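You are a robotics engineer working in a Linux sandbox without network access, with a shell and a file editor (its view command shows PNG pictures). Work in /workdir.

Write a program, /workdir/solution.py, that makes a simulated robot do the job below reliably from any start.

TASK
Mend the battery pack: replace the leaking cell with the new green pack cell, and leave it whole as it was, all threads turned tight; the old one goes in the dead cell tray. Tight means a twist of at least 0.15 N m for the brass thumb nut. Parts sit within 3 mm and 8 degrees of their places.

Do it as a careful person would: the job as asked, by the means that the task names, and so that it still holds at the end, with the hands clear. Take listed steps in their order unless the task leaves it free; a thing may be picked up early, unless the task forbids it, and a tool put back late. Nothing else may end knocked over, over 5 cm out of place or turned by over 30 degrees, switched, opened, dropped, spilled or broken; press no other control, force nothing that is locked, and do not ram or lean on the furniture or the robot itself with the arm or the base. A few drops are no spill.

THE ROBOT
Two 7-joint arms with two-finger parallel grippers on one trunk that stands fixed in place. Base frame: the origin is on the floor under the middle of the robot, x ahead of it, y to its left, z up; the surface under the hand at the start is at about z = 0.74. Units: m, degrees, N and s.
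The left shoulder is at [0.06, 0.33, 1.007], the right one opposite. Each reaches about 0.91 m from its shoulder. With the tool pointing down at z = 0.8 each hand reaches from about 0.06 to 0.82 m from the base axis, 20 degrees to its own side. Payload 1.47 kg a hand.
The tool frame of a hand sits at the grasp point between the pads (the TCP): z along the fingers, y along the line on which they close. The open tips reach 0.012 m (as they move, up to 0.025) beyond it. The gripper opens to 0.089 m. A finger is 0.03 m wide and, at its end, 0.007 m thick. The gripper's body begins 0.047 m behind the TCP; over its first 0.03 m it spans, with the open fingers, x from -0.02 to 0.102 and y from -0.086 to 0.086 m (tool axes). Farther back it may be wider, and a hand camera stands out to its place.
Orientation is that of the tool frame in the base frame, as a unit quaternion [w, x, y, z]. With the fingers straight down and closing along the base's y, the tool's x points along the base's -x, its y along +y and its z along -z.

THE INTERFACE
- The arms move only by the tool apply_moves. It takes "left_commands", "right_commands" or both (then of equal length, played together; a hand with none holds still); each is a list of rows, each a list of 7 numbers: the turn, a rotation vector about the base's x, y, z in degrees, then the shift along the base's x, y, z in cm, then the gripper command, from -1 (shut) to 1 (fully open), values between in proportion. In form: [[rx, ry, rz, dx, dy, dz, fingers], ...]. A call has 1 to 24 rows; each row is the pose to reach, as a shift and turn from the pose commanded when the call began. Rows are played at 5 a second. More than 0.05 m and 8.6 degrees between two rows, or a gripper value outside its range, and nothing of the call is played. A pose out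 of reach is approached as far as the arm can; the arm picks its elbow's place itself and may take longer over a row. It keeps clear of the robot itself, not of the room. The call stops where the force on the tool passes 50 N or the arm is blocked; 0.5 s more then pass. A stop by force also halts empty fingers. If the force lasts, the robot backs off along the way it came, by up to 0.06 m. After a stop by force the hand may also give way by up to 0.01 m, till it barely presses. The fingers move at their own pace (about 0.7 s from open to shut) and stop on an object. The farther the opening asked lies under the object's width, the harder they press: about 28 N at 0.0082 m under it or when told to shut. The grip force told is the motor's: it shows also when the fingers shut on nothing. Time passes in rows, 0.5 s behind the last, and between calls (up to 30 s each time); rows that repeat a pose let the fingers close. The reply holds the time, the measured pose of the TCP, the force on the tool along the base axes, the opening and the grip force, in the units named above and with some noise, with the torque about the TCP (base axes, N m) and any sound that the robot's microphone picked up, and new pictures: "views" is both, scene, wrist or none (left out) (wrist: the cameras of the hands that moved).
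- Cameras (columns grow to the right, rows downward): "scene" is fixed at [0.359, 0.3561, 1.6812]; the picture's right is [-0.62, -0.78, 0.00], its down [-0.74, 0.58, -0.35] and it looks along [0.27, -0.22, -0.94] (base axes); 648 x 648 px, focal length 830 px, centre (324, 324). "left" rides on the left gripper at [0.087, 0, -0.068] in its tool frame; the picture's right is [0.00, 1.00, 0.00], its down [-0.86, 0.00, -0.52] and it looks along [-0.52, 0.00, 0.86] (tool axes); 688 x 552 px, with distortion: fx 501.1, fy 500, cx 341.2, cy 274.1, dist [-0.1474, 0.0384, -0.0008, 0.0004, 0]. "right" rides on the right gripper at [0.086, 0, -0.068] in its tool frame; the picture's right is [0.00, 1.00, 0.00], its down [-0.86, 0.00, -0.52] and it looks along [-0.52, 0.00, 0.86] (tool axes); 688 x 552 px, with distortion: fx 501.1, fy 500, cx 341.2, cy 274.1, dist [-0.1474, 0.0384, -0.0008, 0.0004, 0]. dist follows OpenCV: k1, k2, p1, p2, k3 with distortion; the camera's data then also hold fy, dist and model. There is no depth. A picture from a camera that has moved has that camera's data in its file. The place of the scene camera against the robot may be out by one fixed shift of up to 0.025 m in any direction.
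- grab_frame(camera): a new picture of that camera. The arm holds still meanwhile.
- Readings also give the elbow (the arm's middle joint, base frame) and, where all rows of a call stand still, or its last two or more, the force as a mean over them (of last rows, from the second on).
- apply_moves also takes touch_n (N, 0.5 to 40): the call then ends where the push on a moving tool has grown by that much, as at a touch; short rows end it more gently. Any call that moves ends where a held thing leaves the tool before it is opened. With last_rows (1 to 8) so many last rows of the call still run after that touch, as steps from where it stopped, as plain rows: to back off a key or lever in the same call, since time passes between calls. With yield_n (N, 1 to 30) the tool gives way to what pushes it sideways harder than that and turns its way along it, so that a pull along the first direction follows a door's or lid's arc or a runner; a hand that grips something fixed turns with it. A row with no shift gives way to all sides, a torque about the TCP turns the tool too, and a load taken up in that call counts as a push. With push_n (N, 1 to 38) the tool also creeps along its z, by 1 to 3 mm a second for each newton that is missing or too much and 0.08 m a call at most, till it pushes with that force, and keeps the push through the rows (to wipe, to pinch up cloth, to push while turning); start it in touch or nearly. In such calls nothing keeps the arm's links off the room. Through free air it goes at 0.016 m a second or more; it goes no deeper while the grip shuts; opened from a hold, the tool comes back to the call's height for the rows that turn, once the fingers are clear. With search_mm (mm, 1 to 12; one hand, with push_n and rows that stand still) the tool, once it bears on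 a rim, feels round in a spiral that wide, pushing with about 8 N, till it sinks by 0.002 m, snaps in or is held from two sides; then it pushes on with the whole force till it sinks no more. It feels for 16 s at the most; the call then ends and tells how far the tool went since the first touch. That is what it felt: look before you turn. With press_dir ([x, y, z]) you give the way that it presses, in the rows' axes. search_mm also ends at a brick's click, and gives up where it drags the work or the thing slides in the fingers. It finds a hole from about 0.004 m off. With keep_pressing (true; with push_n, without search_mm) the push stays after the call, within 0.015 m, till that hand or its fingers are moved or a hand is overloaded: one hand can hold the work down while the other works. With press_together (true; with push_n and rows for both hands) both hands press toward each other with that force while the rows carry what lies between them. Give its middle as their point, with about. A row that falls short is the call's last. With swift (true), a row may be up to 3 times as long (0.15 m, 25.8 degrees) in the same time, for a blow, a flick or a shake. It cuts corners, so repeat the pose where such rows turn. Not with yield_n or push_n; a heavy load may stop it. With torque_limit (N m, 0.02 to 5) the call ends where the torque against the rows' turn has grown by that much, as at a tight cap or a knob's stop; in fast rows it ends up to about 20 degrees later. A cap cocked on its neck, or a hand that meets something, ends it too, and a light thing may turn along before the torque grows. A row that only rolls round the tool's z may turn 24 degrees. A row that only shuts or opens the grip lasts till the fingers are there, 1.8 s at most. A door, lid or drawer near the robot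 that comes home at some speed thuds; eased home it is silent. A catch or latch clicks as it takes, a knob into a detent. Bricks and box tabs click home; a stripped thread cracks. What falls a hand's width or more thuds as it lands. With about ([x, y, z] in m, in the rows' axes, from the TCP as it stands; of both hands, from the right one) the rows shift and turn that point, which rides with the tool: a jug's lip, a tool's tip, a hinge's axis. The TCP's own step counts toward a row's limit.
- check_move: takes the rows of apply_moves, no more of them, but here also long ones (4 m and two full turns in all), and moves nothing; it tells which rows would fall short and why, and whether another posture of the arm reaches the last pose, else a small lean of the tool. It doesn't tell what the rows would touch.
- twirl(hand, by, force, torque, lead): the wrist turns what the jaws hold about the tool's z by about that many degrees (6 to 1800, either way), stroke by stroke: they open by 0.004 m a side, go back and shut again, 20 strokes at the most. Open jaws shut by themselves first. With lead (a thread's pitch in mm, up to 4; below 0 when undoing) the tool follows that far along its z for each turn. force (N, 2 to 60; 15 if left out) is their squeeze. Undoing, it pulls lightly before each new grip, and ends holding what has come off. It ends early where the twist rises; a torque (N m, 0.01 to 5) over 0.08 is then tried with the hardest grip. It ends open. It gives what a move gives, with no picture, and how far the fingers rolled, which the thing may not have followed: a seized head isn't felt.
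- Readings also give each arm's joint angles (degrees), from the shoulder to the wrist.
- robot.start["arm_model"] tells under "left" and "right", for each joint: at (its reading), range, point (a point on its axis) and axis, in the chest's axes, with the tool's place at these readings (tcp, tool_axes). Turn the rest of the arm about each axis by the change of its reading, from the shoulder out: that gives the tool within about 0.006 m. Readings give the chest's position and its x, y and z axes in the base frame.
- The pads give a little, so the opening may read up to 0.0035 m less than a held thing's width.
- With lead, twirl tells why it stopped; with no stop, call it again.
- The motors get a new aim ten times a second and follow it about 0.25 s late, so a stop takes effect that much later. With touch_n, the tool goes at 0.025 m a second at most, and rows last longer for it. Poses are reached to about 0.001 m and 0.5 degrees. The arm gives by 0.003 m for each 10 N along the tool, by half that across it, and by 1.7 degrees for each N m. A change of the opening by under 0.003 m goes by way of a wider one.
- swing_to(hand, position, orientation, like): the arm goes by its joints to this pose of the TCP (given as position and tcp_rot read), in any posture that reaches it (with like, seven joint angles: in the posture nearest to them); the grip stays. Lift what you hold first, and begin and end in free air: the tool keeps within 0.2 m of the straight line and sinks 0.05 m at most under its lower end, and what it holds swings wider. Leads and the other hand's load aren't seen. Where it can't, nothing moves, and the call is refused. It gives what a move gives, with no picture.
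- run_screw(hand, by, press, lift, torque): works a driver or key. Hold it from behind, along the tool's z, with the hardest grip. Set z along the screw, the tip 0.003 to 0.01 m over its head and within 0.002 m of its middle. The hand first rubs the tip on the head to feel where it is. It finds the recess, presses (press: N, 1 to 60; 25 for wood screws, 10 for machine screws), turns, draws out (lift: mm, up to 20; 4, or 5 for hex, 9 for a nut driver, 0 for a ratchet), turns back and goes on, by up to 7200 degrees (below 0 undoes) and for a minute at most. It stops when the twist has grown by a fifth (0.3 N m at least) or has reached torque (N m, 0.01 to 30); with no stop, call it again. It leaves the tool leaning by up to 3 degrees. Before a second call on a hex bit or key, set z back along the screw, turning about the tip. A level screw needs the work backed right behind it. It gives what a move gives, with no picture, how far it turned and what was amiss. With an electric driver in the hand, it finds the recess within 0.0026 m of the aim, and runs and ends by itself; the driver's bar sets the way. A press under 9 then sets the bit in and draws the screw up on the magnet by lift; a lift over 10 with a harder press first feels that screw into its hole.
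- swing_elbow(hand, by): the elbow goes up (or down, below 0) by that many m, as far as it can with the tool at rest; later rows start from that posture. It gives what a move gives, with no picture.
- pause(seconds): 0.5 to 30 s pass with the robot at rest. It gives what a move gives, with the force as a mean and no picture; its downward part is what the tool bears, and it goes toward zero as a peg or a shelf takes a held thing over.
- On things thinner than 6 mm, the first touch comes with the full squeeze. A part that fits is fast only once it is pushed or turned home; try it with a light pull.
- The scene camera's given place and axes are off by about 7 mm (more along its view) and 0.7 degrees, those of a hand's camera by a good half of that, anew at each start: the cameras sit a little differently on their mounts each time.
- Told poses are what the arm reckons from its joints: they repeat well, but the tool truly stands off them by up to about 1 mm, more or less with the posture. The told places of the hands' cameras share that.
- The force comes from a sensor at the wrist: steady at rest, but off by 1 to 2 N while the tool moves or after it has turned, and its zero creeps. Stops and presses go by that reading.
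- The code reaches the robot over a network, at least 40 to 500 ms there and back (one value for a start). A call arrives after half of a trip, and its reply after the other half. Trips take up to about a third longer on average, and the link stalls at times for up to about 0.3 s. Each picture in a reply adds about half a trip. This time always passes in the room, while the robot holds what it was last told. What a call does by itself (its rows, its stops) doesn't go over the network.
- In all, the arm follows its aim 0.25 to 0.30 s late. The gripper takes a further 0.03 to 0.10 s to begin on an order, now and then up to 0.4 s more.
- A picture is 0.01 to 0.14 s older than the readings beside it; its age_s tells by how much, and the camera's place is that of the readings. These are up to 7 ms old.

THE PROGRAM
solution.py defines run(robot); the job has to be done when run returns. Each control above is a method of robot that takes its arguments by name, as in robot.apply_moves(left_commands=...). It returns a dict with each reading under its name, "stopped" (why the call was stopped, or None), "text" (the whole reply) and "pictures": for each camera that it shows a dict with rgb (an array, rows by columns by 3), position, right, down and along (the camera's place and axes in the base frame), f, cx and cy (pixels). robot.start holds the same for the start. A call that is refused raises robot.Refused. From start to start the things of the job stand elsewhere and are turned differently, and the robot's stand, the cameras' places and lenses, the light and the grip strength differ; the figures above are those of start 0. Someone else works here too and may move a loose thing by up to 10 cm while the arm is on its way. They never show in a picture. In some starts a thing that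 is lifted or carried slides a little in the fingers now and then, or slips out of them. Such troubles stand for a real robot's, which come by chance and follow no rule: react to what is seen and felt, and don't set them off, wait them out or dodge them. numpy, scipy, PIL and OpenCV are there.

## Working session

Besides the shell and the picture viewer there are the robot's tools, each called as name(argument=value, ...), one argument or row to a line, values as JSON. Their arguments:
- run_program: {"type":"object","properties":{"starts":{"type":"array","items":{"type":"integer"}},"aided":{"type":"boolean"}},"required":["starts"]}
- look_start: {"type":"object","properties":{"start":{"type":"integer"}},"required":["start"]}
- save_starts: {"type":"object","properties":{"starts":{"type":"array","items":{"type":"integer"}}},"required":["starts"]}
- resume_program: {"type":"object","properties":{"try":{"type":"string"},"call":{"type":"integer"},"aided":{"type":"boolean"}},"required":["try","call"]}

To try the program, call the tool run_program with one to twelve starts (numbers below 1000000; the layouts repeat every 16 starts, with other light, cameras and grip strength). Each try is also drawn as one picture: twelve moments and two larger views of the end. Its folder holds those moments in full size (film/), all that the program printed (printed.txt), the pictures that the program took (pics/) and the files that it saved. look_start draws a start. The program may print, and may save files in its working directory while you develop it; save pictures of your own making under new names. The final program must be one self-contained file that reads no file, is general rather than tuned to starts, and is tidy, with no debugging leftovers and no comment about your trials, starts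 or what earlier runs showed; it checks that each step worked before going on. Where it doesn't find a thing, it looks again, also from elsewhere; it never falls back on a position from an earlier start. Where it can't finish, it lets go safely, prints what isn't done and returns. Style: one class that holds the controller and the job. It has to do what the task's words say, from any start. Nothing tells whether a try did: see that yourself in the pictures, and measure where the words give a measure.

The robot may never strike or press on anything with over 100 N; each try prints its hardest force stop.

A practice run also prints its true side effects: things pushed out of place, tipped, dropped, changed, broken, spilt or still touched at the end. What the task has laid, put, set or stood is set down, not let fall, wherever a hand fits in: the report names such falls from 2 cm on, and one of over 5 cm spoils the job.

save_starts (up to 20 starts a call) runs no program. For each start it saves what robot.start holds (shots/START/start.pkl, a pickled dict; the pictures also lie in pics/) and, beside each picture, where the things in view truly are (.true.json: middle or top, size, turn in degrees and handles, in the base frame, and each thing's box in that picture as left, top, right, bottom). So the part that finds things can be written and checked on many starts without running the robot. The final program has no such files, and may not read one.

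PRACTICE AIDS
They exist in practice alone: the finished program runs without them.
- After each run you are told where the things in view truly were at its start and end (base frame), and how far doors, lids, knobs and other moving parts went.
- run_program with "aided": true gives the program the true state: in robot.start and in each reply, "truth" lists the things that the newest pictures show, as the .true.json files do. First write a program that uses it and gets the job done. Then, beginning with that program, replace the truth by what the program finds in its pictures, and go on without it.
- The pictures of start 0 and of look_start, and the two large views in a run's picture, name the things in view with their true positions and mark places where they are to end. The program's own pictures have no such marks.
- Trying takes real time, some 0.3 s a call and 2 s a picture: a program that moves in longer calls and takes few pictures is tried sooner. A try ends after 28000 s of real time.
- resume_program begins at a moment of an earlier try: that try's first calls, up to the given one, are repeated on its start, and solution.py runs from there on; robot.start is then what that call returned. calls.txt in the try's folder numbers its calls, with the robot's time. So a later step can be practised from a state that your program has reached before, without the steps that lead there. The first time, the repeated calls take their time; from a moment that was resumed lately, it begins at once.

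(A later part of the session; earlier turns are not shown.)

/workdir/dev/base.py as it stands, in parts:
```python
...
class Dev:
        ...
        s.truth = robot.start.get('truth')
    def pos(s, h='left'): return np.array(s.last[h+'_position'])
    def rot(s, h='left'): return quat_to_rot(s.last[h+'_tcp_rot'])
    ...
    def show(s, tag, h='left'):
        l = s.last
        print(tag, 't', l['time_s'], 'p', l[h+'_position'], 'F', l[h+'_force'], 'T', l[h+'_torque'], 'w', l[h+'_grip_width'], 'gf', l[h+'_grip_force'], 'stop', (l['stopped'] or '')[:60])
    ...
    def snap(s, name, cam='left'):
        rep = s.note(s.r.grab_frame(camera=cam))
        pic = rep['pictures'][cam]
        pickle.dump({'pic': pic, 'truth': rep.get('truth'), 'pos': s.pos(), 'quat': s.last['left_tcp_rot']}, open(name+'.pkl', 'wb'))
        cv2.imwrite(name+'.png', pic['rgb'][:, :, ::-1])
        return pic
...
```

View /workdir/tmp/v.png

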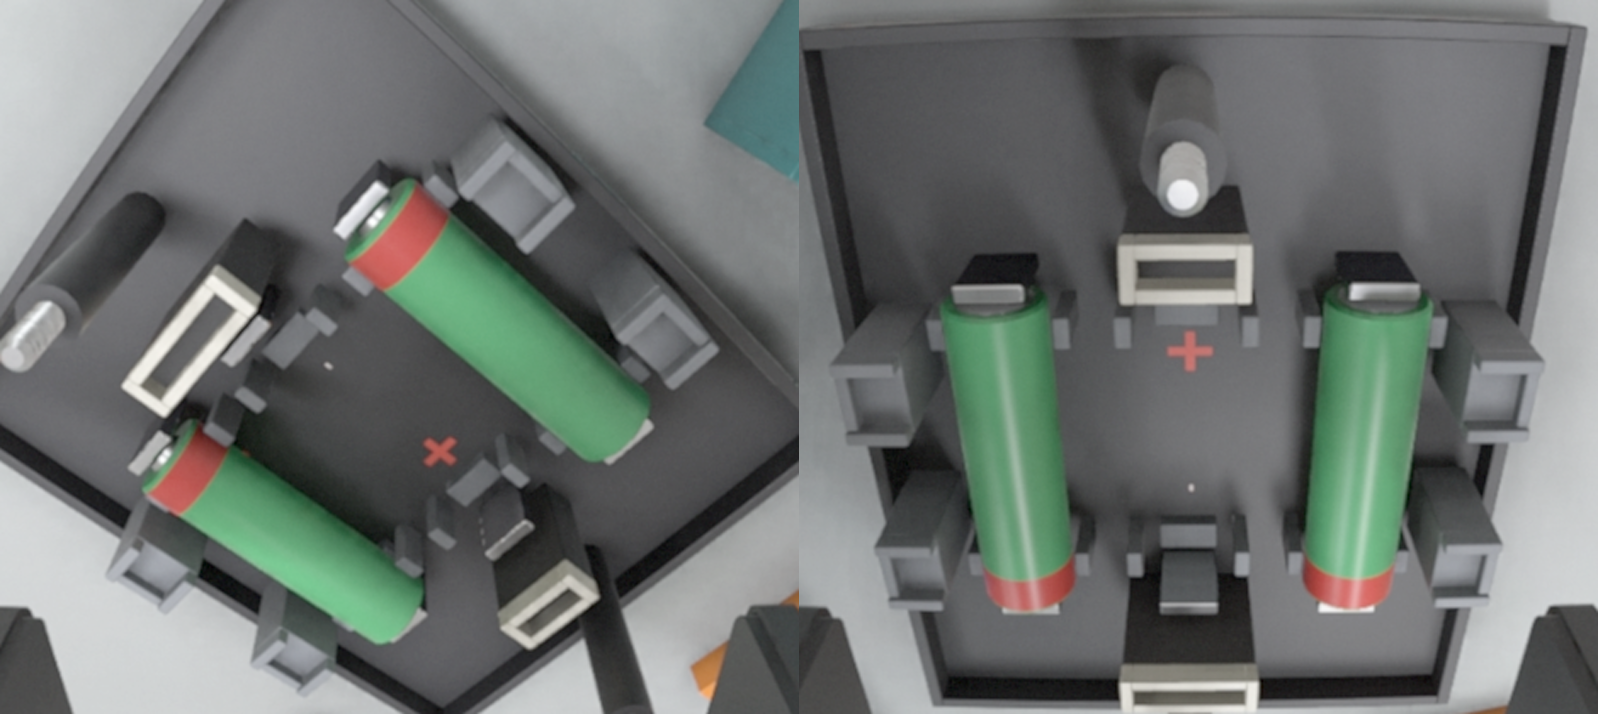

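```bash
mkdir -p /workdir/src; cd /workdir/src; cat > a_head.py <<'E'
"""Mends the battery pack: takes it apart, changes the leaking cell and builds it up again.

The left hand does the work and its camera does the seeing; the right hand holds the pack
down while clipped parts are pulled out. Things are found by colour and measured by laying
the outlines of their shapes on the edges in a picture.

Lengths are in metres, angles in degrees, poses are 4 x 4 matrices. A thing's origin is the
middle of its underside. A hand's pose sits at the TCP, with z from the fingertips to the
wrist, y along the line on which the fingers close and the camera towards -x.
"""
from functools import partial
from itertools import product
from types import SimpleNamespace

import cv2
import numpy as np
from numpy.linalg import inv, norm
from scipy.spatial import cKDTree
from scipy.spatial.transform import Rotation


def frame(x=0.0, y=0.0, z=0.0, yaw=0.0, pitch=0.0, roll=0.0):
    pose = np.eye(4)
    pose[:3, :3] = Rotation.from_euler('ZYX', [yaw, pitch, roll], degrees=True).as_matrix()
    pose[:3, 3] = x, y, z
    return pose


def figures(pose, least_yaw=-180):
    """The six arguments of frame that give the pose."""
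    yaw, pitch, roll = Rotation.from_matrix(pose[:3, :3]).as_euler('ZYX', degrees=True)
    return np.array([*pose[:3, 3], (yaw - least_yaw) % 360 + least_yaw, pitch, roll])


def raised(pose, rise):
    return frame(z=rise) @ pose


def placed(pose, points):
    return points @ pose[:3, :3].T + pose[:3, 3]


def apart(first, second):
    return norm(first[:3, 3] - second[:3, 3])


def box(half_x, half_y, low, high, x=0.0, y=0.0):
    return np.array(list(product((x - half_x, x + half_x), (y - half_y, y + half_y), (low, high))))


def post(radius, low, high, x=0.0, y=0.0):
    turn = np.linspace(0, 2 * np.pi, 24, endpoint=False)
    return np.array([[x + radius * np.cos(a), y + radius * np.sin(a), z]
                     for a in turn for z in (low, high)])


def rod(radius, start, end, y=0.0, low=0.0):
    return post(radius, start, end, y, low + radius)[:, [2, 0, 1]]


def rounded(half_x, half_y, low, high, radius):
    corners = product((radius - half_x, half_x - radius), (radius - half_y, half_y - radius))
    return np.vstack([post(radius, low, high, x, y) for x, y in corners])


def lattice(solids):
    """Points that fill the bounding boxes of the solids, closer together in small ones."""
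    points = []
    for solid in solids:
        low, high = solid.min(0), solid.max(0)
        counts = np.clip(np.ceil((high - low) / 0.012) + 1, 2, (7, 7, 3)).astype(int)
        points += product(*map(np.linspace, low, high, counts))
    return np.array(points)


# The robot.
FULL_OPENING = 0.0888
FINGERTIP = 0.0247
TOOL_TO_HAND = np.diag([-1.0, 1.0, -1.0])
LEAST_YAW = {'left': -345, 'right': -120}
WORKING_YAWS = (-315, -15)
SHOULDER = np.array([0.06, 0.33, 1.007])
WRIST_HEIGHT, WRIST_OFFSET, ARM_LENGTH = 0.2467, 0.076, 0.632
RIGHT_REST = frame(0.33, -0.36, 1.08)
LOOKOUTS = [frame(0.42, 0.33, 1.06, 0, 15), frame(0.42, 0.08, 1.06, 0, 15),
            frame(0.53, 0.14, 1.07, -90, 20), frame(0.66, 0.06, 1.07, -180, 25),
            frame(0.66, 0.33, 1.07, -180, 25), frame(0.55, 0.32, 1.06, -180, 20)]

# The map of the table: its corner, cell size, cell counts and the step between its levels.
MAP_CORNER, MAP_CELL, MAP_SHAPE = np.array([0.1, -0.3]), 0.002, (450, 525)
LEVEL_STEP, LEVELS = 0.005, 56

# For each colour: the mix of red, green and blue that shows its edges, its range of hues
# and its least saturation.
COLOURS = {
    'dark': ((-0.33, -0.33, -0.33), None, None),
    'light': ((0.33, 0.33, 0.33), None, None),
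    'red': ((1, -0.5, -0.5), (-20, 12), 0.45),
    'orange': ((1, 0, -1), (13, 33), 0.5),
    'brown': ((1, 0, -1), (13, 60), 0.15),
    'brass': ((1, 0, -1), (30, 66), 0.2),
    'green': ((-0.5, 1, -0.5), (95, 160), 0.25),
    'teal': ((-1, 0.5, 0.5), (165, 200), 0.3),
    'blue': ((-1, 0, 1), (205, 250), 0.25),
}

# How far a fit may shift and turn a thing: x, y, z, yaw, pitch and roll in its own axes.
STANDING = (0.005, 0.005, 0, 3, 0, 0)
LYING = (0.005, 0.005, 0.0005, 3, 1, 0)
IN_HAND = (0.004, 0.0003, 0.002, 0.3, 3, 0.3)
ON_STUD = (0, 0, 0.002, 0, 0, 0)
ON_MOUNT = (0.004, 0.004, 0.004, 0.5, 0.5, 0.5)

# The things. A shape is a list of convex solids, each with the colour of its outline or
# None. grip is the TCP's height over the underside, entry the height over its place at
# which a part can first touch the pack, and force what it takes to push it home.
STUD, SLOTS, CELL_RADIUS = 0.064, (-0.0332, 0.0, 0.0332), 0.0092
PACK_FLOOR, PACK_TOP, THREAD_PITCH = 0.006, 0.082, 0.0008
BASE = dict(shape=[
    (box(0.077, 0.064, 0, 0.016), 'dark'),
    (box(0.074, 0.061, 0, 0.004), None),
    *[(box(0.002, 0.005, 0, 0.027, x, y), None) for x, y in product((-0.035, 0.035), SLOTS)],
    *[(box(0.008, 0.007, 0, 0.036, x, y), None)
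      for x, y in product((-0.0192, 0.0192), (-0.052, 0.052))],
    (box(0.0045, 0.0137, 0.0411, 0.0411, 0.0443), 'light'),
    (box(0.0045, 0.0096, 0.0411, 0.0411, -0.0443), 'light'),
    *[(post(0.005, 0, 0.059, x), None) for x in (-STUD, STUD)],
    *[(post(0.0025, 0.062, 0.072, x), 'red') for x in (-STUD, STUD)]])
TRAY = dict(shape=[
    (rounded(0.06, 0.0425, 0, 0.025, 0.012), 'red'),
    (rounded(0.055, 0.0375, 0, 0.004, 0.008), None)])
NUT = dict(shape=[(post(0.0116, 0, 0.0152), 'brass')],
           width=0.0236, opening=0.036, grip=0.028, entry=0.011, force=2.5)
COVER = dict(shape=[
    (box(0.077, 0.064, 0, 0.046), 'teal'),
    (box(0.0452, 0.0151, 0.0461, 0.0461, 0, -0.0381), 'light'),
    (rounded(0.0238, 0.0078, 0.046, 0.065, 0.003), 'dark')],
    width=0.016, opening=0.036, grip=0.0735, entry=0.016, force=5)
BOARD = dict(shape=[
    (box(0.0491, 0.022, 0.0064, 0.008), 'blue'),
    (box(0.005, 0.0121, 0.0116, 0.0116, 0.0404), 'light'),
    (box(0.0142, 0.0112, 0.0207, 0.0207), 'light')],
    width=0.022, opening=0.034, grip=0.035, entry=0.006, force=16)
BAR = dict(shape=[(box(0.0566, 0.005, 0, 0.01), 'orange')],
           width=0.01, opening=0.017, grip=0.0286, entry=0.006, force=12)
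CELL = dict(shape=[
    (rod(CELL_RADIUS, -0.0323, 0.0226), 'green'),
    (rod(CELL_RADIUS + 0.0001, 0.0226, 0.0315), 'red')],
    width=0.0184, opening=0.0225, grip=0.0313, entry=0.016, force=15)
LEAKING_CELL = dict(CELL, shape=[(CELL['shape'][0][0], 'brown'), CELL['shape'][1]])


def hand_solids(opening):
    """Boxes around a hand: the layers of its two fingers, its body, wrist and camera."""
    layers = [(0, 0.01, 0.007, 0.015), (0.01, 0.035, 0.013, 0.015), (0.035, 0.048, 0.022, 0.018),
              (0.048, 0.072, 0.034, 0.02), (0.072, 0.115, 0.043, 0.02)]
    solids = [box(half_x, thick / 2, low, high, 0, side * (opening + thick) / 2)
              for (low, high, thick, half_x), side in product(layers, (-1, 1))]
    solids += [box(0.02, 0.035, 0.072, 0.115), box(0.038, 0.05, 0.115, 0.2),
               box(0.042, 0.045, 0.2, 0.3), box(0.0475, 0.025, 0.072, 0.14, -0.0675)]
    return [solid - (0, 0, FINGERTIP) for solid in solids]


def new_thing(name, kind, home=None):
    """place is a thing's pose in what it is on: the 'table', the 'pack' or the 'hand'."""
    return SimpleNamespace(**kind, name=name, colour=kind['shape'][0][1], home=home, place=home,
                           on=None if home is None else 'pack', spot=None)


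class PackMender:
    """The controller and the job. A step that goes wrong raises RuntimeError and is tried again."""

    def __init__(self, robot):
        self.robot = robot
        self.reading = dict(robot.start)
        self.opening = {'left': FULL_OPENING, 'right': FULL_OPENING}
        self.sounds = ''
        self.attempt = 0
        self.table = 0.74
        self.mount = np.eye(4)
        self.white = np.ones(3)
        self.ground = np.zeros(MAP_SHAPE, bool)
        self.room = np.zeros(MAP_SHAPE, np.float32)
        self.held = None
        self.base = new_thing('pack', BASE)
        self.tray = new_thing('dead cell tray', TRAY)
        self.new_cell = new_thing('new cell', CELL)
        self.cells = [new_thing('cell', CELL, frame(0, y, 0.012)) for y in SLOTS]
        self.old_cell = None
        self.bars = [new_thing('clamp bar', BAR, frame(x, 0, 0.0306, 90)) for x in (-0.0192, 0.0192)]
        self.board = new_thing('board', BOARD, frame(z=0.036))
        self.cover = new_thing('cover', COVER, frame(z=0.016))
        self.nuts = [new_thing('thumb nut', NUT, frame(x, 0, 0.062)) for x in (-STUD, STUD)]
        self.things = [self.base, self.tray, self.new_cell, *self.cells, *self.bars, self.board,
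                       self.cover, *self.nuts]

E
cat > b_move.py <<'E'
    # Moving

    def call(self, control, **arguments):
        reply = getattr(self.robot, control)(**arguments)
        self.reading.update(reply)
        self.sounds += f" {reply.get('heard') or ''}"
        return reply

    def hand(self, side='left'):
        w, x, y, z = self.reading[f'{side}_tcp_rot']
        pose = frame(*self.reading[f'{side}_position'])
        pose[:3, :3] = Rotation.from_quat([x, y, z, w]).as_matrix() @ TOOL_TO_HAND
        return pose

    def yaw(self, pose):
        return figures(pose, LEAST_YAW['left'])[3]

    def rows(self, steps, side='left'):
        """Command rows from steps of a turn and a shift."""
        fingers = self.opening[side] / FULL_OPENING * 2 - 1
        return [[*map(float, turn), *(100 * float(v) for v in shift), fingers]
                for turn, shift in steps]

    def steps_to(self, poses, side='left'):
        start, turn, steps = self.hand(side), np.zeros(3), []
        for pose in poses:
            short = Rotation.from_matrix(pose[:3, :3] @ start[:3, :3].T).as_rotvec(degrees=True)
            long = short * (1 - 360 / max(norm(short), 1e-6))
            turn = short if norm(short - turn) <= norm(long - turn) else long
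            steps.append((turn, pose[:3, 3] - start[:3, 3]))
        return steps

    def between(self, start, goal, step=0.025, side='left', turn=8):
        """Poses from start to goal that turn the wrist the way its joint allows."""
        first, last = figures(start, LEAST_YAW[side]), figures(goal, LEAST_YAW[side])
        count = max(norm((last - first)[:3]) / step, norm((last - first)[3:]) * 1.04 / turn, 1)
        return [frame(*row) for row in np.linspace(first, last, int(np.ceil(count)) + 1)[1:]]

    def play(self, steps, side='left', **options):
        """Plays the steps; tells whether a touch or a torque that was asked for ended them."""
        reply = self.call('apply_moves', **{f'{side}_commands': self.rows(steps, side)}, **options)
        if self.held and self.reading['left_grip_width'] < self.held.width - 0.005:
            lost = self.held
            self.leave(lost, None)
            raise RuntimeError(f'the {lost.name} slipped out of the fingers')
        stopped = reply['stopped'] or ''
        if stopped and 'asked' not in stopped:
            raise RuntimeError(stopped)
        return bool(stopped)

    def move(self, goal, side='left', step=0.025, **options):
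        for _ in range(4):
            path = self.between(self.hand(side), goal, step, side)
            if self.play(self.steps_to((path + [goal])[:24], side), side, **options):
                return True
            if len(path) < 24:
                break
        if apart(self.hand(side), goal) > 0.01:
            raise RuntimeError(f'the {side} hand fell short of its goal')
        return False

    def settle(self, goal):
        for _ in range(3):
            miss = figures(inv(goal) @ self.hand())
            if norm(miss[:3]) < 0.0004 and norm(miss[3:]) < 0.4:
                break
            self.move(goal)

    def creep(self, goal, side='left'):
        """Goes slowly to goal; tells whether something stayed in the way."""
        return all(self.move(goal, side, step=0.005, touch_n=2.5) for _ in range(2))

    def approach(self, goal):
        if self.creep(goal):
            raise RuntimeError('something is in the way of the hand')
        self.settle(goal)

    def feel(self, rise, force, side='left'):
        """Goes straight up or down until the force has grown so much; tells whether it did."""
        count = int(np.clip(np.ceil(abs(rise) / 0.0012), 1, 24))
        steps = [((0, 0, 0), (0, 0, rise * k / count)) for k in range(1, count + 1)]
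        return self.play(steps, side, touch_n=force)

    def roll(self, angle, rise=0.0, pace=22.5, **options):
        """Turns the upright left hand on the spot, anticlockwise from above."""
        count = int(np.ceil(max(abs(angle) / pace, 1)))
        steps = [((0, 0, angle * k / count), (0, 0, rise * k / count)) for k in range(1, count + 1)]
        return self.play(steps, **options)

    def fingers(self, opening):
        if opening != self.opening['left']:
            self.opening['left'] = opening
            self.play([((0, 0, 0), (0, 0, 0))] * 2)

    def load(self):
        """The weight that the left hand bears."""
        return -self.call('pause', seconds=0.5)['left_mean force'][2]

    def twist(self):
        """The torque about the vertical on the left hand."""
        return np.mean([self.call('pause', seconds=0.5)['left_torque'][2] for _ in range(4)])

E
cat > c_see.py <<'E'
    # Where things are

    def pose(self, thing):
        if thing.on == 'pack':
            return self.base.place @ thing.place
        return self.hand() @ thing.place if thing.on == 'hand' else thing.place

    def leave(self, thing, on):
        """Notes that a thing now rests, where it is, on the table, the pack or who knows what."""
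        pose = self.pose(thing)
        thing.on, thing.place = on, inv(self.base.place) @ pose if on == 'pack' else pose
        if thing is self.held:
            self.held = None

    def group(self, thing):
        """The thing and all that moves with it."""
        return [thing] + [part for part in self.things if thing is self.base and part.on == 'pack']

    def solids(self, things):
        return [(placed(self.pose(thing), solid), colour)
                for thing in things if thing.on for solid, colour in thing.shape]

    def others(self, things):
        return [other for other in self.things if not any(other is thing for thing in things)]

    # Seeing

    def snap(self):
        picture = self.call('grab_frame', camera='left')['pictures']['left']
        camera = frame(*picture['position'])
        axes = np.transpose([picture['right'], picture['down'], picture['along']])
        camera[:3, :3] = Rotation.from_matrix(axes).as_matrix()
        fingers = [placed(self.hand(side), solid) for side in ('left', 'right') for solid in
                   hand_solids(self.reading[f'{side}_grip_width'])[:8 if side == 'left' else None]]
        return SimpleNamespace(
            rgb=picture['rgb'].astype(np.float32), camera=camera, fingers=fingers, mixes={},
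            focus=np.array([picture['f'], picture.get('fy', picture['f'])]),
            centre=np.array([picture['cx'], picture['cy']]),
            dist=np.array(picture.get('dist', np.zeros(5))))

    def project(self, view, points, mount=None):
        camera = view.camera @ (self.mount if mount is None else mount)
        local = (points - camera[:3, 3]) @ camera[:3, :3]
        x, y = np.moveaxis(local[..., :2] / np.maximum(local[..., 2:], 0.005), -1, 0)
        square = np.minimum(x * x + y * y, 1.5)
        k1, k2, p1, p2, k3 = view.dist
        scale = 1 + square * (k1 + square * (k2 + square * k3))
        x_near, y_near = np.clip(x, -1.2, 1.2), np.clip(y, -1.2, 1.2)
        cross = 2 * x_near * y_near
        bent = [x * scale + p1 * cross + p2 * (square + 2 * x_near ** 2),
                y * scale + p2 * cross + p1 * (square + 2 * y_near ** 2)]
        return np.stack(bent, -1) * view.focus + view.centre

    def on_level(self, view, pixels, height):
        """The places at that height over the table which the pixels show."""
        camera = view.camera @ self.mount
        flat = (np.reshape(pixels, (-1, 1, 2)) - view.centre) / view.focus
        flat = cv2.undistortPoints(flat, np.eye(3), view.dist)[:, 0]
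        rays = np.c_[flat, np.ones(len(flat))] @ camera[:3, :3].T
        drop = self.table + height - camera[2, 3]
        return camera[:2, 3] + rays[:, :2] * drop / np.minimum(rays[:, 2:], -0.05)

    def outline(self, view, solid):
        """Points about four pixels apart on a solid's silhouette, and its direction there."""
        camera = view.camera @ self.mount
        local = (solid - camera[:3, 3]) @ camera[:3, :3]
        flat = local[:, :2] / np.maximum(local[:, 2:], 0.005) * view.focus
        hull = cv2.convexHull(flat.astype(np.float32), returnPoints=False).ravel()
        ahead = np.roll(hull, -1)
        counts = np.clip(norm(flat[ahead] - flat[hull], axis=1) // 4, 1, 60).astype(int)
        sides = np.repeat(solid[ahead] - solid[hull], counts, 0)
        shares = np.concatenate([(np.arange(count) + 0.5) / count for count in counts])
        return np.repeat(solid[hull], counts, 0) + sides * shares[:, None], sides

    def paint(self, mask, pixels, rim=0):
        polygon = [np.round(np.clip(pixels, -9999, 9999)).astype(np.int32)]
        cv2.fillPoly(mask, polygon, 1)
        if rim:
            cv2.polylines(mask, polygon, True, 1, 2 * rim)

    def covered(self, view, solids, rim=0):
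        """The mask of the pixels that the solids take up."""
        mask = np.zeros(view.rgb.shape[:2], np.uint8)
        for solid in solids:
            self.paint(mask, self.project(view, self.outline(view, solid)[0]), rim)
        return mask > 0

    def tinted(self, view, colour):
        """The mask of the pixels that have this colour."""
        if 'hsv' not in view.mixes:
            even = cv2.GaussianBlur(view.rgb * self.white.astype(np.float32), (0, 0), 1)
            view.mixes['hsv'] = cv2.split(cv2.cvtColor(even, cv2.COLOR_RGB2HSV))
        hue, saturation, value = view.mixes['hsv']
        if colour == 'dark':
            return value < 85
        _, (low, high), least = COLOURS[colour]
        return ((hue - low) % 360 < high - low) & (saturation > least) & (value > 25)

    def edges(self, view, shape, front, reach):
        """Looks across the unhidden outline of a shape for the edges of its colours.

        Gives for each point of the outline: the point, the outward direction in the picture,
        the pixel of the edge, whether there is one and whether the point can be seen.
        """
        hidden = self.covered(view, view.fingers, 7).astype(np.uint8)
        size = np.array(hidden.shape[::-1])
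        layers = sorted(shape + [(solid, None) for solid in front], key=lambda s: -s[0][:, 2].max())
        marks = []
        for solid, colour in layers:
            points, sides = self.outline(view, solid)
            pixels = self.project(view, points)
            if colour:
                along = self.project(view, points + 1e-3 * sides) - pixels
                out = along[:, ::-1] * (1, -1) / (norm(along, axis=1, keepdims=True) + 1e-12)
                column, row = np.clip(pixels, 0, size - 1).astype(int).T
                inside = np.all((pixels > 3) & (pixels < size - 4), 1)
                offset, found = self.steepest(view, colour, pixels, out, reach)
                marks.append((points, out, pixels + out * offset[:, None], found,
                              inside & (hidden[row, column] == 0)))
            self.paint(hidden, pixels, 2)
        return [np.concatenate(column) for column in zip(*marks)]

    def steepest(self, view, colour, pixels, out, reach):
        """How far out from each pixel the colour falls off most, and whether it clearly does."""
        if colour not in view.mixes:
            mix = view.rgb @ (COLOURS[colour][0] * self.white).astype(np.float32)
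            view.mixes[colour] = cv2.GaussianBlur(mix, (0, 0), 0.8)
        offsets = np.arange(-reach - 2, reach + 3)
        grid = (pixels[:, None] + out[:, None] * offsets[:, None]).astype(np.float32)
        line = cv2.remap(view.mixes[colour], grid, None, cv2.INTER_LINEAR,
                         borderMode=cv2.BORDER_REPLICATE)
        fall = (line[:, :-2] - line[:, 2:]) / 2
        best = np.argmax(fall[:, 1:-1], 1) + 1
        before, peak, after = (fall[np.arange(len(fall)), best + k] for k in (-1, 0, 1))
        fine = np.clip((before - after) / np.minimum(2 * (before - 2 * peak + after), -1e-6), -1, 1)
        return best - 1 - reach + fine, (peak > 4) & (peak >= before) & (peak >= after)

    def fit(self, things, views, slack, start=None, mount_slack=(0,) * 6, reaches=(16, 8, 4, 3)):
        """Shifts a rigid group of things until its outlines lie on the edges in the views.

        Gives the first thing's pose, the share of the visible outline that lies on an edge and
        the share of the outline that is visible. With mount_slack it also corrects the camera.
        """
        first = things[0]
        start = self.pose(first) if start is None else start
        shape = [(placed(np.eye(4) if thing is first else thing.place, solid), colour)
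                 for thing in things for solid, colour in thing.shape]
        front = [solid for solid, _ in self.solids(self.others(things))]
        mount, scale = self.mount, np.r_[slack, mount_slack]
        state, nudges = np.zeros(12), 1e-3 * np.eye(12)[scale > 0]

        def poses(state):
            return start @ frame(*(state * scale)[:6]), mount @ frame(*(state * scale)[6:])

        def misses(state):
            pose, camera = poses(state)
            return np.concatenate([
                ((self.project(view, placed(pose, points), camera) - edge) * out).sum(1)
                for view, (points, out, edge) in zip(views, marks)])

        for reach in reaches:
            pose, self.mount = poses(state)
            marks, visible = [], []
            for view in views:
                points, out, edge, found, seen = self.edges(
                    view, [(placed(pose, solid), colour) for solid, colour in shape], front, reach)
                used = found & seen
                marks.append((placed(inv(pose), points[used]), out[used], edge[used]))
                visible += list(seen)
            for soft in (reach, reach / 3, max(reach / 8, 0.6)):
                miss = misses(state)
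                slope = np.array([misses(state + nudge) - miss for nudge in nudges]) * 1e3
                weighted = slope / (1 + (miss / soft) ** 2)
                state[scale > 0] -= np.linalg.solve(weighted @ slope.T + 4 * np.eye(len(slope)),
                                                    weighted @ miss + 4 * state[scale > 0])
        pose, self.mount = poses(state)
        support = np.sum(abs(misses(state)) < 1.5) / max(np.sum(visible), 25)
        return SimpleNamespace(pose=pose, support=support, seen=np.mean(visible))

    def guesses(self, thing, view):
        """Poses in which the thing could lie, from patches of its colour and size."""
        same = [solid for solid, colour in self.solids(self.others(self.group(thing)))
                if colour == thing.colour]
        mask = self.tinted(view, thing.colour) & ~self.covered(view, same + view.fingers, 4)
        mask = cv2.morphologyEx(mask.astype(np.uint8), cv2.MORPH_CLOSE, np.ones((5, 5)))
        low, high = thing.shape[0][0].min(0), thing.shape[0][0].max(0)
        wanted, middle = np.sort((high - low)[:2]), (low + high) / 2
        for contour in cv2.findContours(mask, cv2.RETR_EXTERNAL, cv2.CHAIN_APPROX_NONE)[0]:
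            places = self.on_level(view, contour, middle[2]).astype(np.float32)
            centre, size, angle = cv2.minAreaRect(places)
            if np.all((np.sort(size) > 0.65 * wanted) & (np.sort(size) < 1.3 * wanted + high[2])):
                angle += 90 * (size[0] < size[1])
                for turn in (0, 180) if wanted[1] > 1.3 * wanted[0] else (0, 90, 180, 270):
                    yield frame(*centre, self.table, angle + turn) @ frame(-middle[0])

    def find(self, thing, views):
        """Looks for a loose thing anywhere in the views; tells whether it is there."""
        slack = STANDING if thing in (self.base, self.cover, self.tray) else LYING
        fits = [self.fit(self.group(thing), [view], slack, guess)
                for view in views for guess in self.guesses(thing, view)
                if self.height_at(self.room, guess[:3, 3]) < 0.2]
        fits = [fit for fit in fits if fit.support > 0.55 and fit.seen > 0.5]
        if fits:
            thing.on, thing.place = 'table', max(fits, key=lambda fit: fit.support * fit.seen).pose
        return bool(fits)

E
cat > d_map.py <<'E'
    # The map

    def cell_of(self, points):
        index = np.floor((points[..., :2] - MAP_CORNER) / MAP_CELL).astype(int)
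        return tuple(np.moveaxis(np.clip(index, 0, np.array(MAP_SHAPE) - 1), -1, 0))

    def height_at(self, heights, point):
        return heights[self.cell_of(point)]

    def balance(self, views):
        """Sets the gains that make the table a medium grey."""
        pixels = np.vstack([cv2.blur(view.rgb, (7, 7))[::7, ::7].reshape(-1, 3) for view in views])
        pixels = pixels[(pixels.min(1) > 0.7 * pixels.max(1)) & (pixels.mean(1) > 60)]
        tint = np.median(pixels / pixels[:, 1:2], 0)
        self.white = 150 / np.median(pixels[:, 1]) / tint

    def bare(self, view):
        """The mask of the pixels that show the bare table."""
        even = view.rgb * self.white.astype(np.float32)
        red, green, blue = cv2.split(np.log(cv2.GaussianBlur(even, (0, 0), 2.5) + 6))
        sharp = cv2.GaussianBlur(even[..., 1], (0, 0), 1.2)
        rough = cv2.morphologyEx(sharp, cv2.MORPH_GRADIENT, np.ones((3, 3))) > 0.14 * sharp
        grey = (abs(red - blue) < 0.04) & (abs(red + blue - 2 * green) < 0.06)
        mask = (grey & (sharp > 70) & (sharp < 240) & ~rough).astype(np.uint8)
        mask = cv2.morphologyEx(mask, cv2.MORPH_OPEN, np.ones((9, 9)))
        _, labels, stats, _ = cv2.connectedComponentsWithStats(mask)
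        large = (stats[:, cv2.CC_STAT_AREA] > 4000)[labels] & (mask > 0)
        return cv2.erode(large.astype(np.uint8), np.ones((3, 3))) > 0

    def carve(self, views):
        """Maps the bare table, and how high all else can be, from the sight lines to the table."""
        rows, columns = np.mgrid[1:MAP_SHAPE[0]:3, 1:MAP_SHAPE[1]:3]
        places = MAP_CORNER + (np.dstack([rows, columns]) + 0.5) * MAP_CELL
        room = np.ones(rows.shape, np.float32)
        for view in views:
            bare = self.bare(view).astype(np.uint8)
            for height in np.arange(0, min(0.25, view.camera[2, 3] - self.table - 0.05), 0.01):
                points = np.dstack([places, np.full(rows.shape, self.table + height)])
                pixels = self.project(view, points).astype(np.float32)
                free = cv2.remap(bare, pixels, None, cv2.INTER_NEAREST) > 0
                room[free] = np.minimum(room[free], height)
        ground = room == 0
        for column in np.flatnonzero(ground.sum(0) > 5):
            room[:np.argmax(ground[:, column]), column] = 0
        # What is taller than the instruments and faces the robot is a leaflet, which leans back.
        slope = room.copy()
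        for row in range(1, len(room)):
            slope[row] = np.minimum(slope[row], slope[row - 1] + 3 * MAP_CELL * 2.75)
        room = np.minimum(room, np.maximum(slope, 0.13))
        self.ground, self.room = (np.kron(coarse, np.ones((3, 3), coarse.dtype))
                                  for coarse in (ground, room))
        known = cv2.dilate(self.relief(self.things), np.ones((13, 13))) > 0
        self.room[known] = 0

    def relief(self, things):
        """The heights of the things' tops, as a map."""
        heights = np.zeros(MAP_SHAPE, np.float32)
        for thing in things:
            layer = np.zeros(MAP_SHAPE, np.float32)
            for solid, _ in self.solids([thing]):
                hull = cv2.convexHull(np.transpose(self.cell_of(solid)[::-1]).astype(np.int32))
                cv2.fillConvexPoly(layer, hull, float(solid[:, 2].max() - self.table))
            heights = np.maximum(heights, layer)
        return heights

E
```

```text
(no output)
```

```bash
cd /workdir; ls -la . src dev; cat src/a_head.py
```

```text
.:
total 48
drwxr-xr-x  9 agent agent 4096 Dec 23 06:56 .
drwxr-xr-x 22 root  root  4096 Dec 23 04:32 ..
drwxr-xr-x  2 agent agent 4096 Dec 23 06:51 dev
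drwxr-xr-x  2 agent agent 4096 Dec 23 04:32 pics
drwxr-xr-x 24 agent agent 4096 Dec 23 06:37 runs
drwxr-xr-x 18 agent agent 4096 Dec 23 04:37 shots
-rw-r--r--  1 agent agent 8511 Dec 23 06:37 solution.py
drwxr-xr-x  2 agent agent 4096 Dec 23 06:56 src
drwxr-xr-x  3 agent agent 4096 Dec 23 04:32 start0
drwxr-xr-x  2 agent agent 4096 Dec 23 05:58 tmp

dev:
total 44
drwxr-xr-x 2 agent agent 4096 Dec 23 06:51 .
drwxr-xr-x 9 agent agent 4096 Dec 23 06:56 ..
-rw-r--r-- 1 agent agent 7735 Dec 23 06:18 base.py
-rw-r--r-- 1 agent agent 1699 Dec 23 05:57 geo1.py
-rw-r--r-- 1 agent agent 2272 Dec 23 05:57 geo2.py
-rw-r--r-- 1 agent agent 1726 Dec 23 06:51 geo3.py
-rw-r--r-- 1 agent agent  911 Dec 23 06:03 mask1.py
-rw-r--r-- 1 agent agent  591 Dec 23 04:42 mont.py
-rw-r--r-- 1 agent agent 4649 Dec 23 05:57 vis.py

src:
total 44
drwxr-xr-x 2 agent agent  4096 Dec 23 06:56 .
drwxr-xr-x 9 agent agent  4096 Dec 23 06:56 ..
-rw-r--r-- 1 agent agent  8596 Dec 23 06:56 a_head.py
-rw-r--r-- 1 agent agent  4575 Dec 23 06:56 b_move.py
-rw-r--r-- 1 agent agent 11350 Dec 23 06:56 c_see.py
-rw-r--r-- 1 agent agent  3533 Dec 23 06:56 d_map.py
"""Mends the battery pack: takes it apart, changes the leaking cell and builds it up again.

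The left hand does the work and its camera does the seeing; the right hand holds the pack
down while clipped parts are pulled out. Things are found by colour and measured by laying
the outlines of their shapes on the edges in a picture.

Lengths are in metres, angles in degrees, poses are 4 x 4 matrices. A thing's origin is the
middle of its underside. A hand's pose sits at the TCP, with z from the fingertips to the
wrist, y along the line on which the fingers close and the camera towards -x.
"""
from functools import partial
from itertools import product
from types import SimpleNamespace

import cv2
import numpy as np
from numpy.linalg import inv, norm
from scipy.spatial import cKDTree
from scipy.spatial.transform import Rotation


def frame(x=0.0, y=0.0, z=0.0, yaw=0.0, pitch=0.0, roll=0.0):
    pose = np.eye(4)
    pose[:3, :3] = Rotation.from_euler('ZYX', [yaw, pitch, roll], degrees=True).as_matrix()
    pose[:3, 3] = x, y, z
    return pose


def figures(pose, least_yaw=-180):
    """The six arguments of frame that give the pose."""
    yaw, pitch, roll = Rotation.from_matrix(pose[:3, :3]).as_euler('ZYX', degrees=True)
    return np.array([*pose[:3, 3], (yaw - least_yaw) % 360 + least_yaw, pitch, roll])


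def raised(pose, rise):
    return frame(z=rise) @ pose


def placed(pose, points):
    return points @ pose[:3, :3].T + pose[:3, 3]


def apart(first, second):
    return norm(first[:3, 3] - second[:3, 3])


def box(half_x, half_y, low, high, x=0.0, y=0.0):
    return np.array(list(product((x - half_x, x + half_x), (y - half_y, y + half_y), (low, high))))


def post(radius, low, high, x=0.0, y=0.0):
    turn = np.linspace(0, 2 * np.pi, 24, endpoint=False)
    return np.array([[x + radius * np.cos(a), y + radius * np.sin(a), z]
                     for a in turn for z in (low, high)])


def rod(radius, start, end, y=0.0, low=0.0):
    return post(radius, start, end, y, low + radius)[:, [2, 0, 1]]


def rounded(half_x, half_y, low, high, radius):
    corners = product((radius - half_x, half_x - radius), (radius - half_y, half_y - radius))
    return np.vstack([post(radius, low, high, x, y) for x, y in corners])


def lattice(solids):
    """Points that fill the bounding boxes of the solids, closer together in small ones."""
    points = []
    for solid in solids:
        low, high = solid.min(0), solid.max(0)
        counts = np.clip(np.ceil((high - low) / 0.012) + 1, 2, (7, 7, 3)).astype(int)
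        points += product(*map(np.linspace, low, high, counts))
    return np.array(points)


# The robot.
FULL_OPENING = 0.0888
FINGERTIP = 0.0247
TOOL_TO_HAND = np.diag([-1.0, 1.0, -1.0])
LEAST_YAW = {'left': -345, 'right': -120}
WORKING_YAWS = (-315, -15)
SHOULDER = np.array([0.06, 0.33, 1.007])
WRIST_HEIGHT, WRIST_OFFSET, ARM_LENGTH = 0.2467, 0.076, 0.632
RIGHT_REST = frame(0.33, -0.36, 1.08)
LOOKOUTS = [frame(0.42, 0.33, 1.06, 0, 15), frame(0.42, 0.08, 1.06, 0, 15),
            frame(0.53, 0.14, 1.07, -90, 20), frame(0.66, 0.06, 1.07, -180, 25),
            frame(0.66, 0.33, 1.07, -180, 25), frame(0.55, 0.32, 1.06, -180, 20)]

# The map of the table: its corner, cell size, cell counts and the step between its levels.
MAP_CORNER, MAP_CELL, MAP_SHAPE = np.array([0.1, -0.3]), 0.002, (450, 525)
LEVEL_STEP, LEVELS = 0.005, 56

# For each colour: the mix of red, green and blue that shows its edges, its range of hues
# and its least saturation.
COLOURS = {
    'dark': ((-0.33, -0.33, -0.33), None, None),
    'light': ((0.33, 0.33, 0.33), None, None),
    'red': ((1, -0.5, -0.5), (-20, 12), 0.45),
    'orange': ((1, 0, -1), (13, 33), 0.5),
    'brown': ((1, 0, -1), (13, 60), 0.15),
    'brass': ((1, 0, -1), (30, 66), 0.2),
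    'green': ((-0.5, 1, -0.5), (95, 160), 0.25),
    'teal': ((-1, 0.5, 0.5), (165, 200), 0.3),
    'blue': ((-1, 0, 1), (205, 250), 0.25),
}

# How far a fit may shift and turn a thing: x, y, z, yaw, pitch and roll in its own axes.
STANDING = (0.005, 0.005, 0, 3, 0, 0)
LYING = (0.005, 0.005, 0.0005, 3, 1, 0)
IN_HAND = (0.004, 0.0003, 0.002, 0.3, 3, 0.3)
ON_STUD = (0, 0, 0.002, 0, 0, 0)
ON_MOUNT = (0.004, 0.004, 0.004, 0.5, 0.5, 0.5)

# The things. A shape is a list of convex solids, each with the colour of its outline or
# None. grip is the TCP's height over the underside, entry the height over its place at
# which a part can first touch the pack, and force what it takes to push it home.
STUD, SLOTS, CELL_RADIUS = 0.064, (-0.0332, 0.0, 0.0332), 0.0092
PACK_FLOOR, PACK_TOP, THREAD_PITCH = 0.006, 0.082, 0.0008
BASE = dict(shape=[
    (box(0.077, 0.064, 0, 0.016), 'dark'),
    (box(0.074, 0.061, 0, 0.004), None),
    *[(box(0.002, 0.005, 0, 0.027, x, y), None) for x, y in product((-0.035, 0.035), SLOTS)],
    *[(box(0.008, 0.007, 0, 0.036, x, y), None)
      for x, y in product((-0.0192, 0.0192), (-0.052, 0.052))],
    (box(0.0045, 0.0137, 0.0411, 0.0411, 0.0443), 'light'),
    (box(0.0045, 0.0096, 0.0411, 0.0411, -0.0443), 'light'),
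    *[(post(0.005, 0, 0.059, x), None) for x in (-STUD, STUD)],
    *[(post(0.0025, 0.062, 0.072, x), 'red') for x in (-STUD, STUD)]])
TRAY = dict(shape=[
    (rounded(0.06, 0.0425, 0, 0.025, 0.012), 'red'),
    (rounded(0.055, 0.0375, 0, 0.004, 0.008), None)])
NUT = dict(shape=[(post(0.0116, 0, 0.0152), 'brass')],
           width=0.0236, opening=0.036, grip=0.028, entry=0.011, force=2.5)
COVER = dict(shape=[
    (box(0.077, 0.064, 0, 0.046), 'teal'),
    (box(0.0452, 0.0151, 0.0461, 0.0461, 0, -0.0381), 'light'),
    (rounded(0.0238, 0.0078, 0.046, 0.065, 0.003), 'dark')],
    width=0.016, opening=0.036, grip=0.0735, entry=0.016, force=5)
BOARD = dict(shape=[
    (box(0.0491, 0.022, 0.0064, 0.008), 'blue'),
    (box(0.005, 0.0121, 0.0116, 0.0116, 0.0404), 'light'),
    (box(0.0142, 0.0112, 0.0207, 0.0207), 'light')],
    width=0.022, opening=0.034, grip=0.035, entry=0.006, force=16)
BAR = dict(shape=[(box(0.0566, 0.005, 0, 0.01), 'orange')],
           width=0.01, opening=0.017, grip=0.0286, entry=0.006, force=12)
CELL = dict(shape=[
    (rod(CELL_RADIUS, -0.0323, 0.0226), 'green'),
    (rod(CELL_RADIUS + 0.0001, 0.0226, 0.0315), 'red')],
    width=0.0184, opening=0.0225, grip=0.0313, entry=0.016, force=15)
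LEAKING_CELL = dict(CELL, shape=[(CELL['shape'][0][0], 'brown'), CELL['shape'][1]])


def hand_solids(opening):
    """Boxes around a hand: the layers of its two fingers, its body, wrist and camera."""
    layers = [(0, 0.01, 0.007, 0.015), (0.01, 0.035, 0.013, 0.015), (0.035, 0.048, 0.022, 0.018),
              (0.048, 0.072, 0.034, 0.02), (0.072, 0.115, 0.043, 0.02)]
    solids = [box(half_x, thick / 2, low, high, 0, side * (opening + thick) / 2)
              for (low, high, thick, half_x), side in product(layers, (-1, 1))]
    solids += [box(0.02, 0.035, 0.072, 0.115), box(0.038, 0.05, 0.115, 0.2),
               box(0.042, 0.045, 0.2, 0.3), box(0.0475, 0.025, 0.072, 0.14, -0.0675)]
    return [solid - (0, 0, FINGERTIP) for solid in solids]


def new_thing(name, kind, home=None):
    """place is a thing's pose in what it is on: the 'table', the 'pack' or the 'hand'."""
    return SimpleNamespace(**kind, name=name, colour=kind['shape'][0][1], home=home, place=home,
                           on=None if home is None else 'pack', spot=None)


class PackMender:
    """The controller and the job. A step that goes wrong raises RuntimeError and is tried again."""

    def __init__(self, robot):
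        self.robot = robot
        self.reading = dict(robot.start)
        self.opening = {'left': FULL_OPENING, 'right': FULL_OPENING}
        self.sounds = ''
        self.attempt = 0
        self.table = 0.74
        self.mount = np.eye(4)
        self.white = np.ones(3)
        self.ground = np.zeros(MAP_SHAPE, bool)
        self.room = np.zeros(MAP_SHAPE, np.float32)
        self.held = None
        self.base = new_thing('pack', BASE)
        self.tray = new_thing('dead cell tray', TRAY)
        self.new_cell = new_thing('new cell', CELL)
        self.cells = [new_thing('cell', CELL, frame(0, y, 0.012)) for y in SLOTS]
        self.old_cell = None
        self.bars = [new_thing('clamp bar', BAR, frame(x, 0, 0.0306, 90)) for x in (-0.0192, 0.0192)]
        self.board = new_thing('board', BOARD, frame(z=0.036))
        self.cover = new_thing('cover', COVER, frame(z=0.016))
        self.nuts = [new_thing('thumb nut', NUT, frame(x, 0, 0.062)) for x in (-STUD, STUD)]
        self.things = [self.base, self.tray, self.new_cell, *self.cells, *self.bars, self.board,
                       self.cover, *self.nuts]
```

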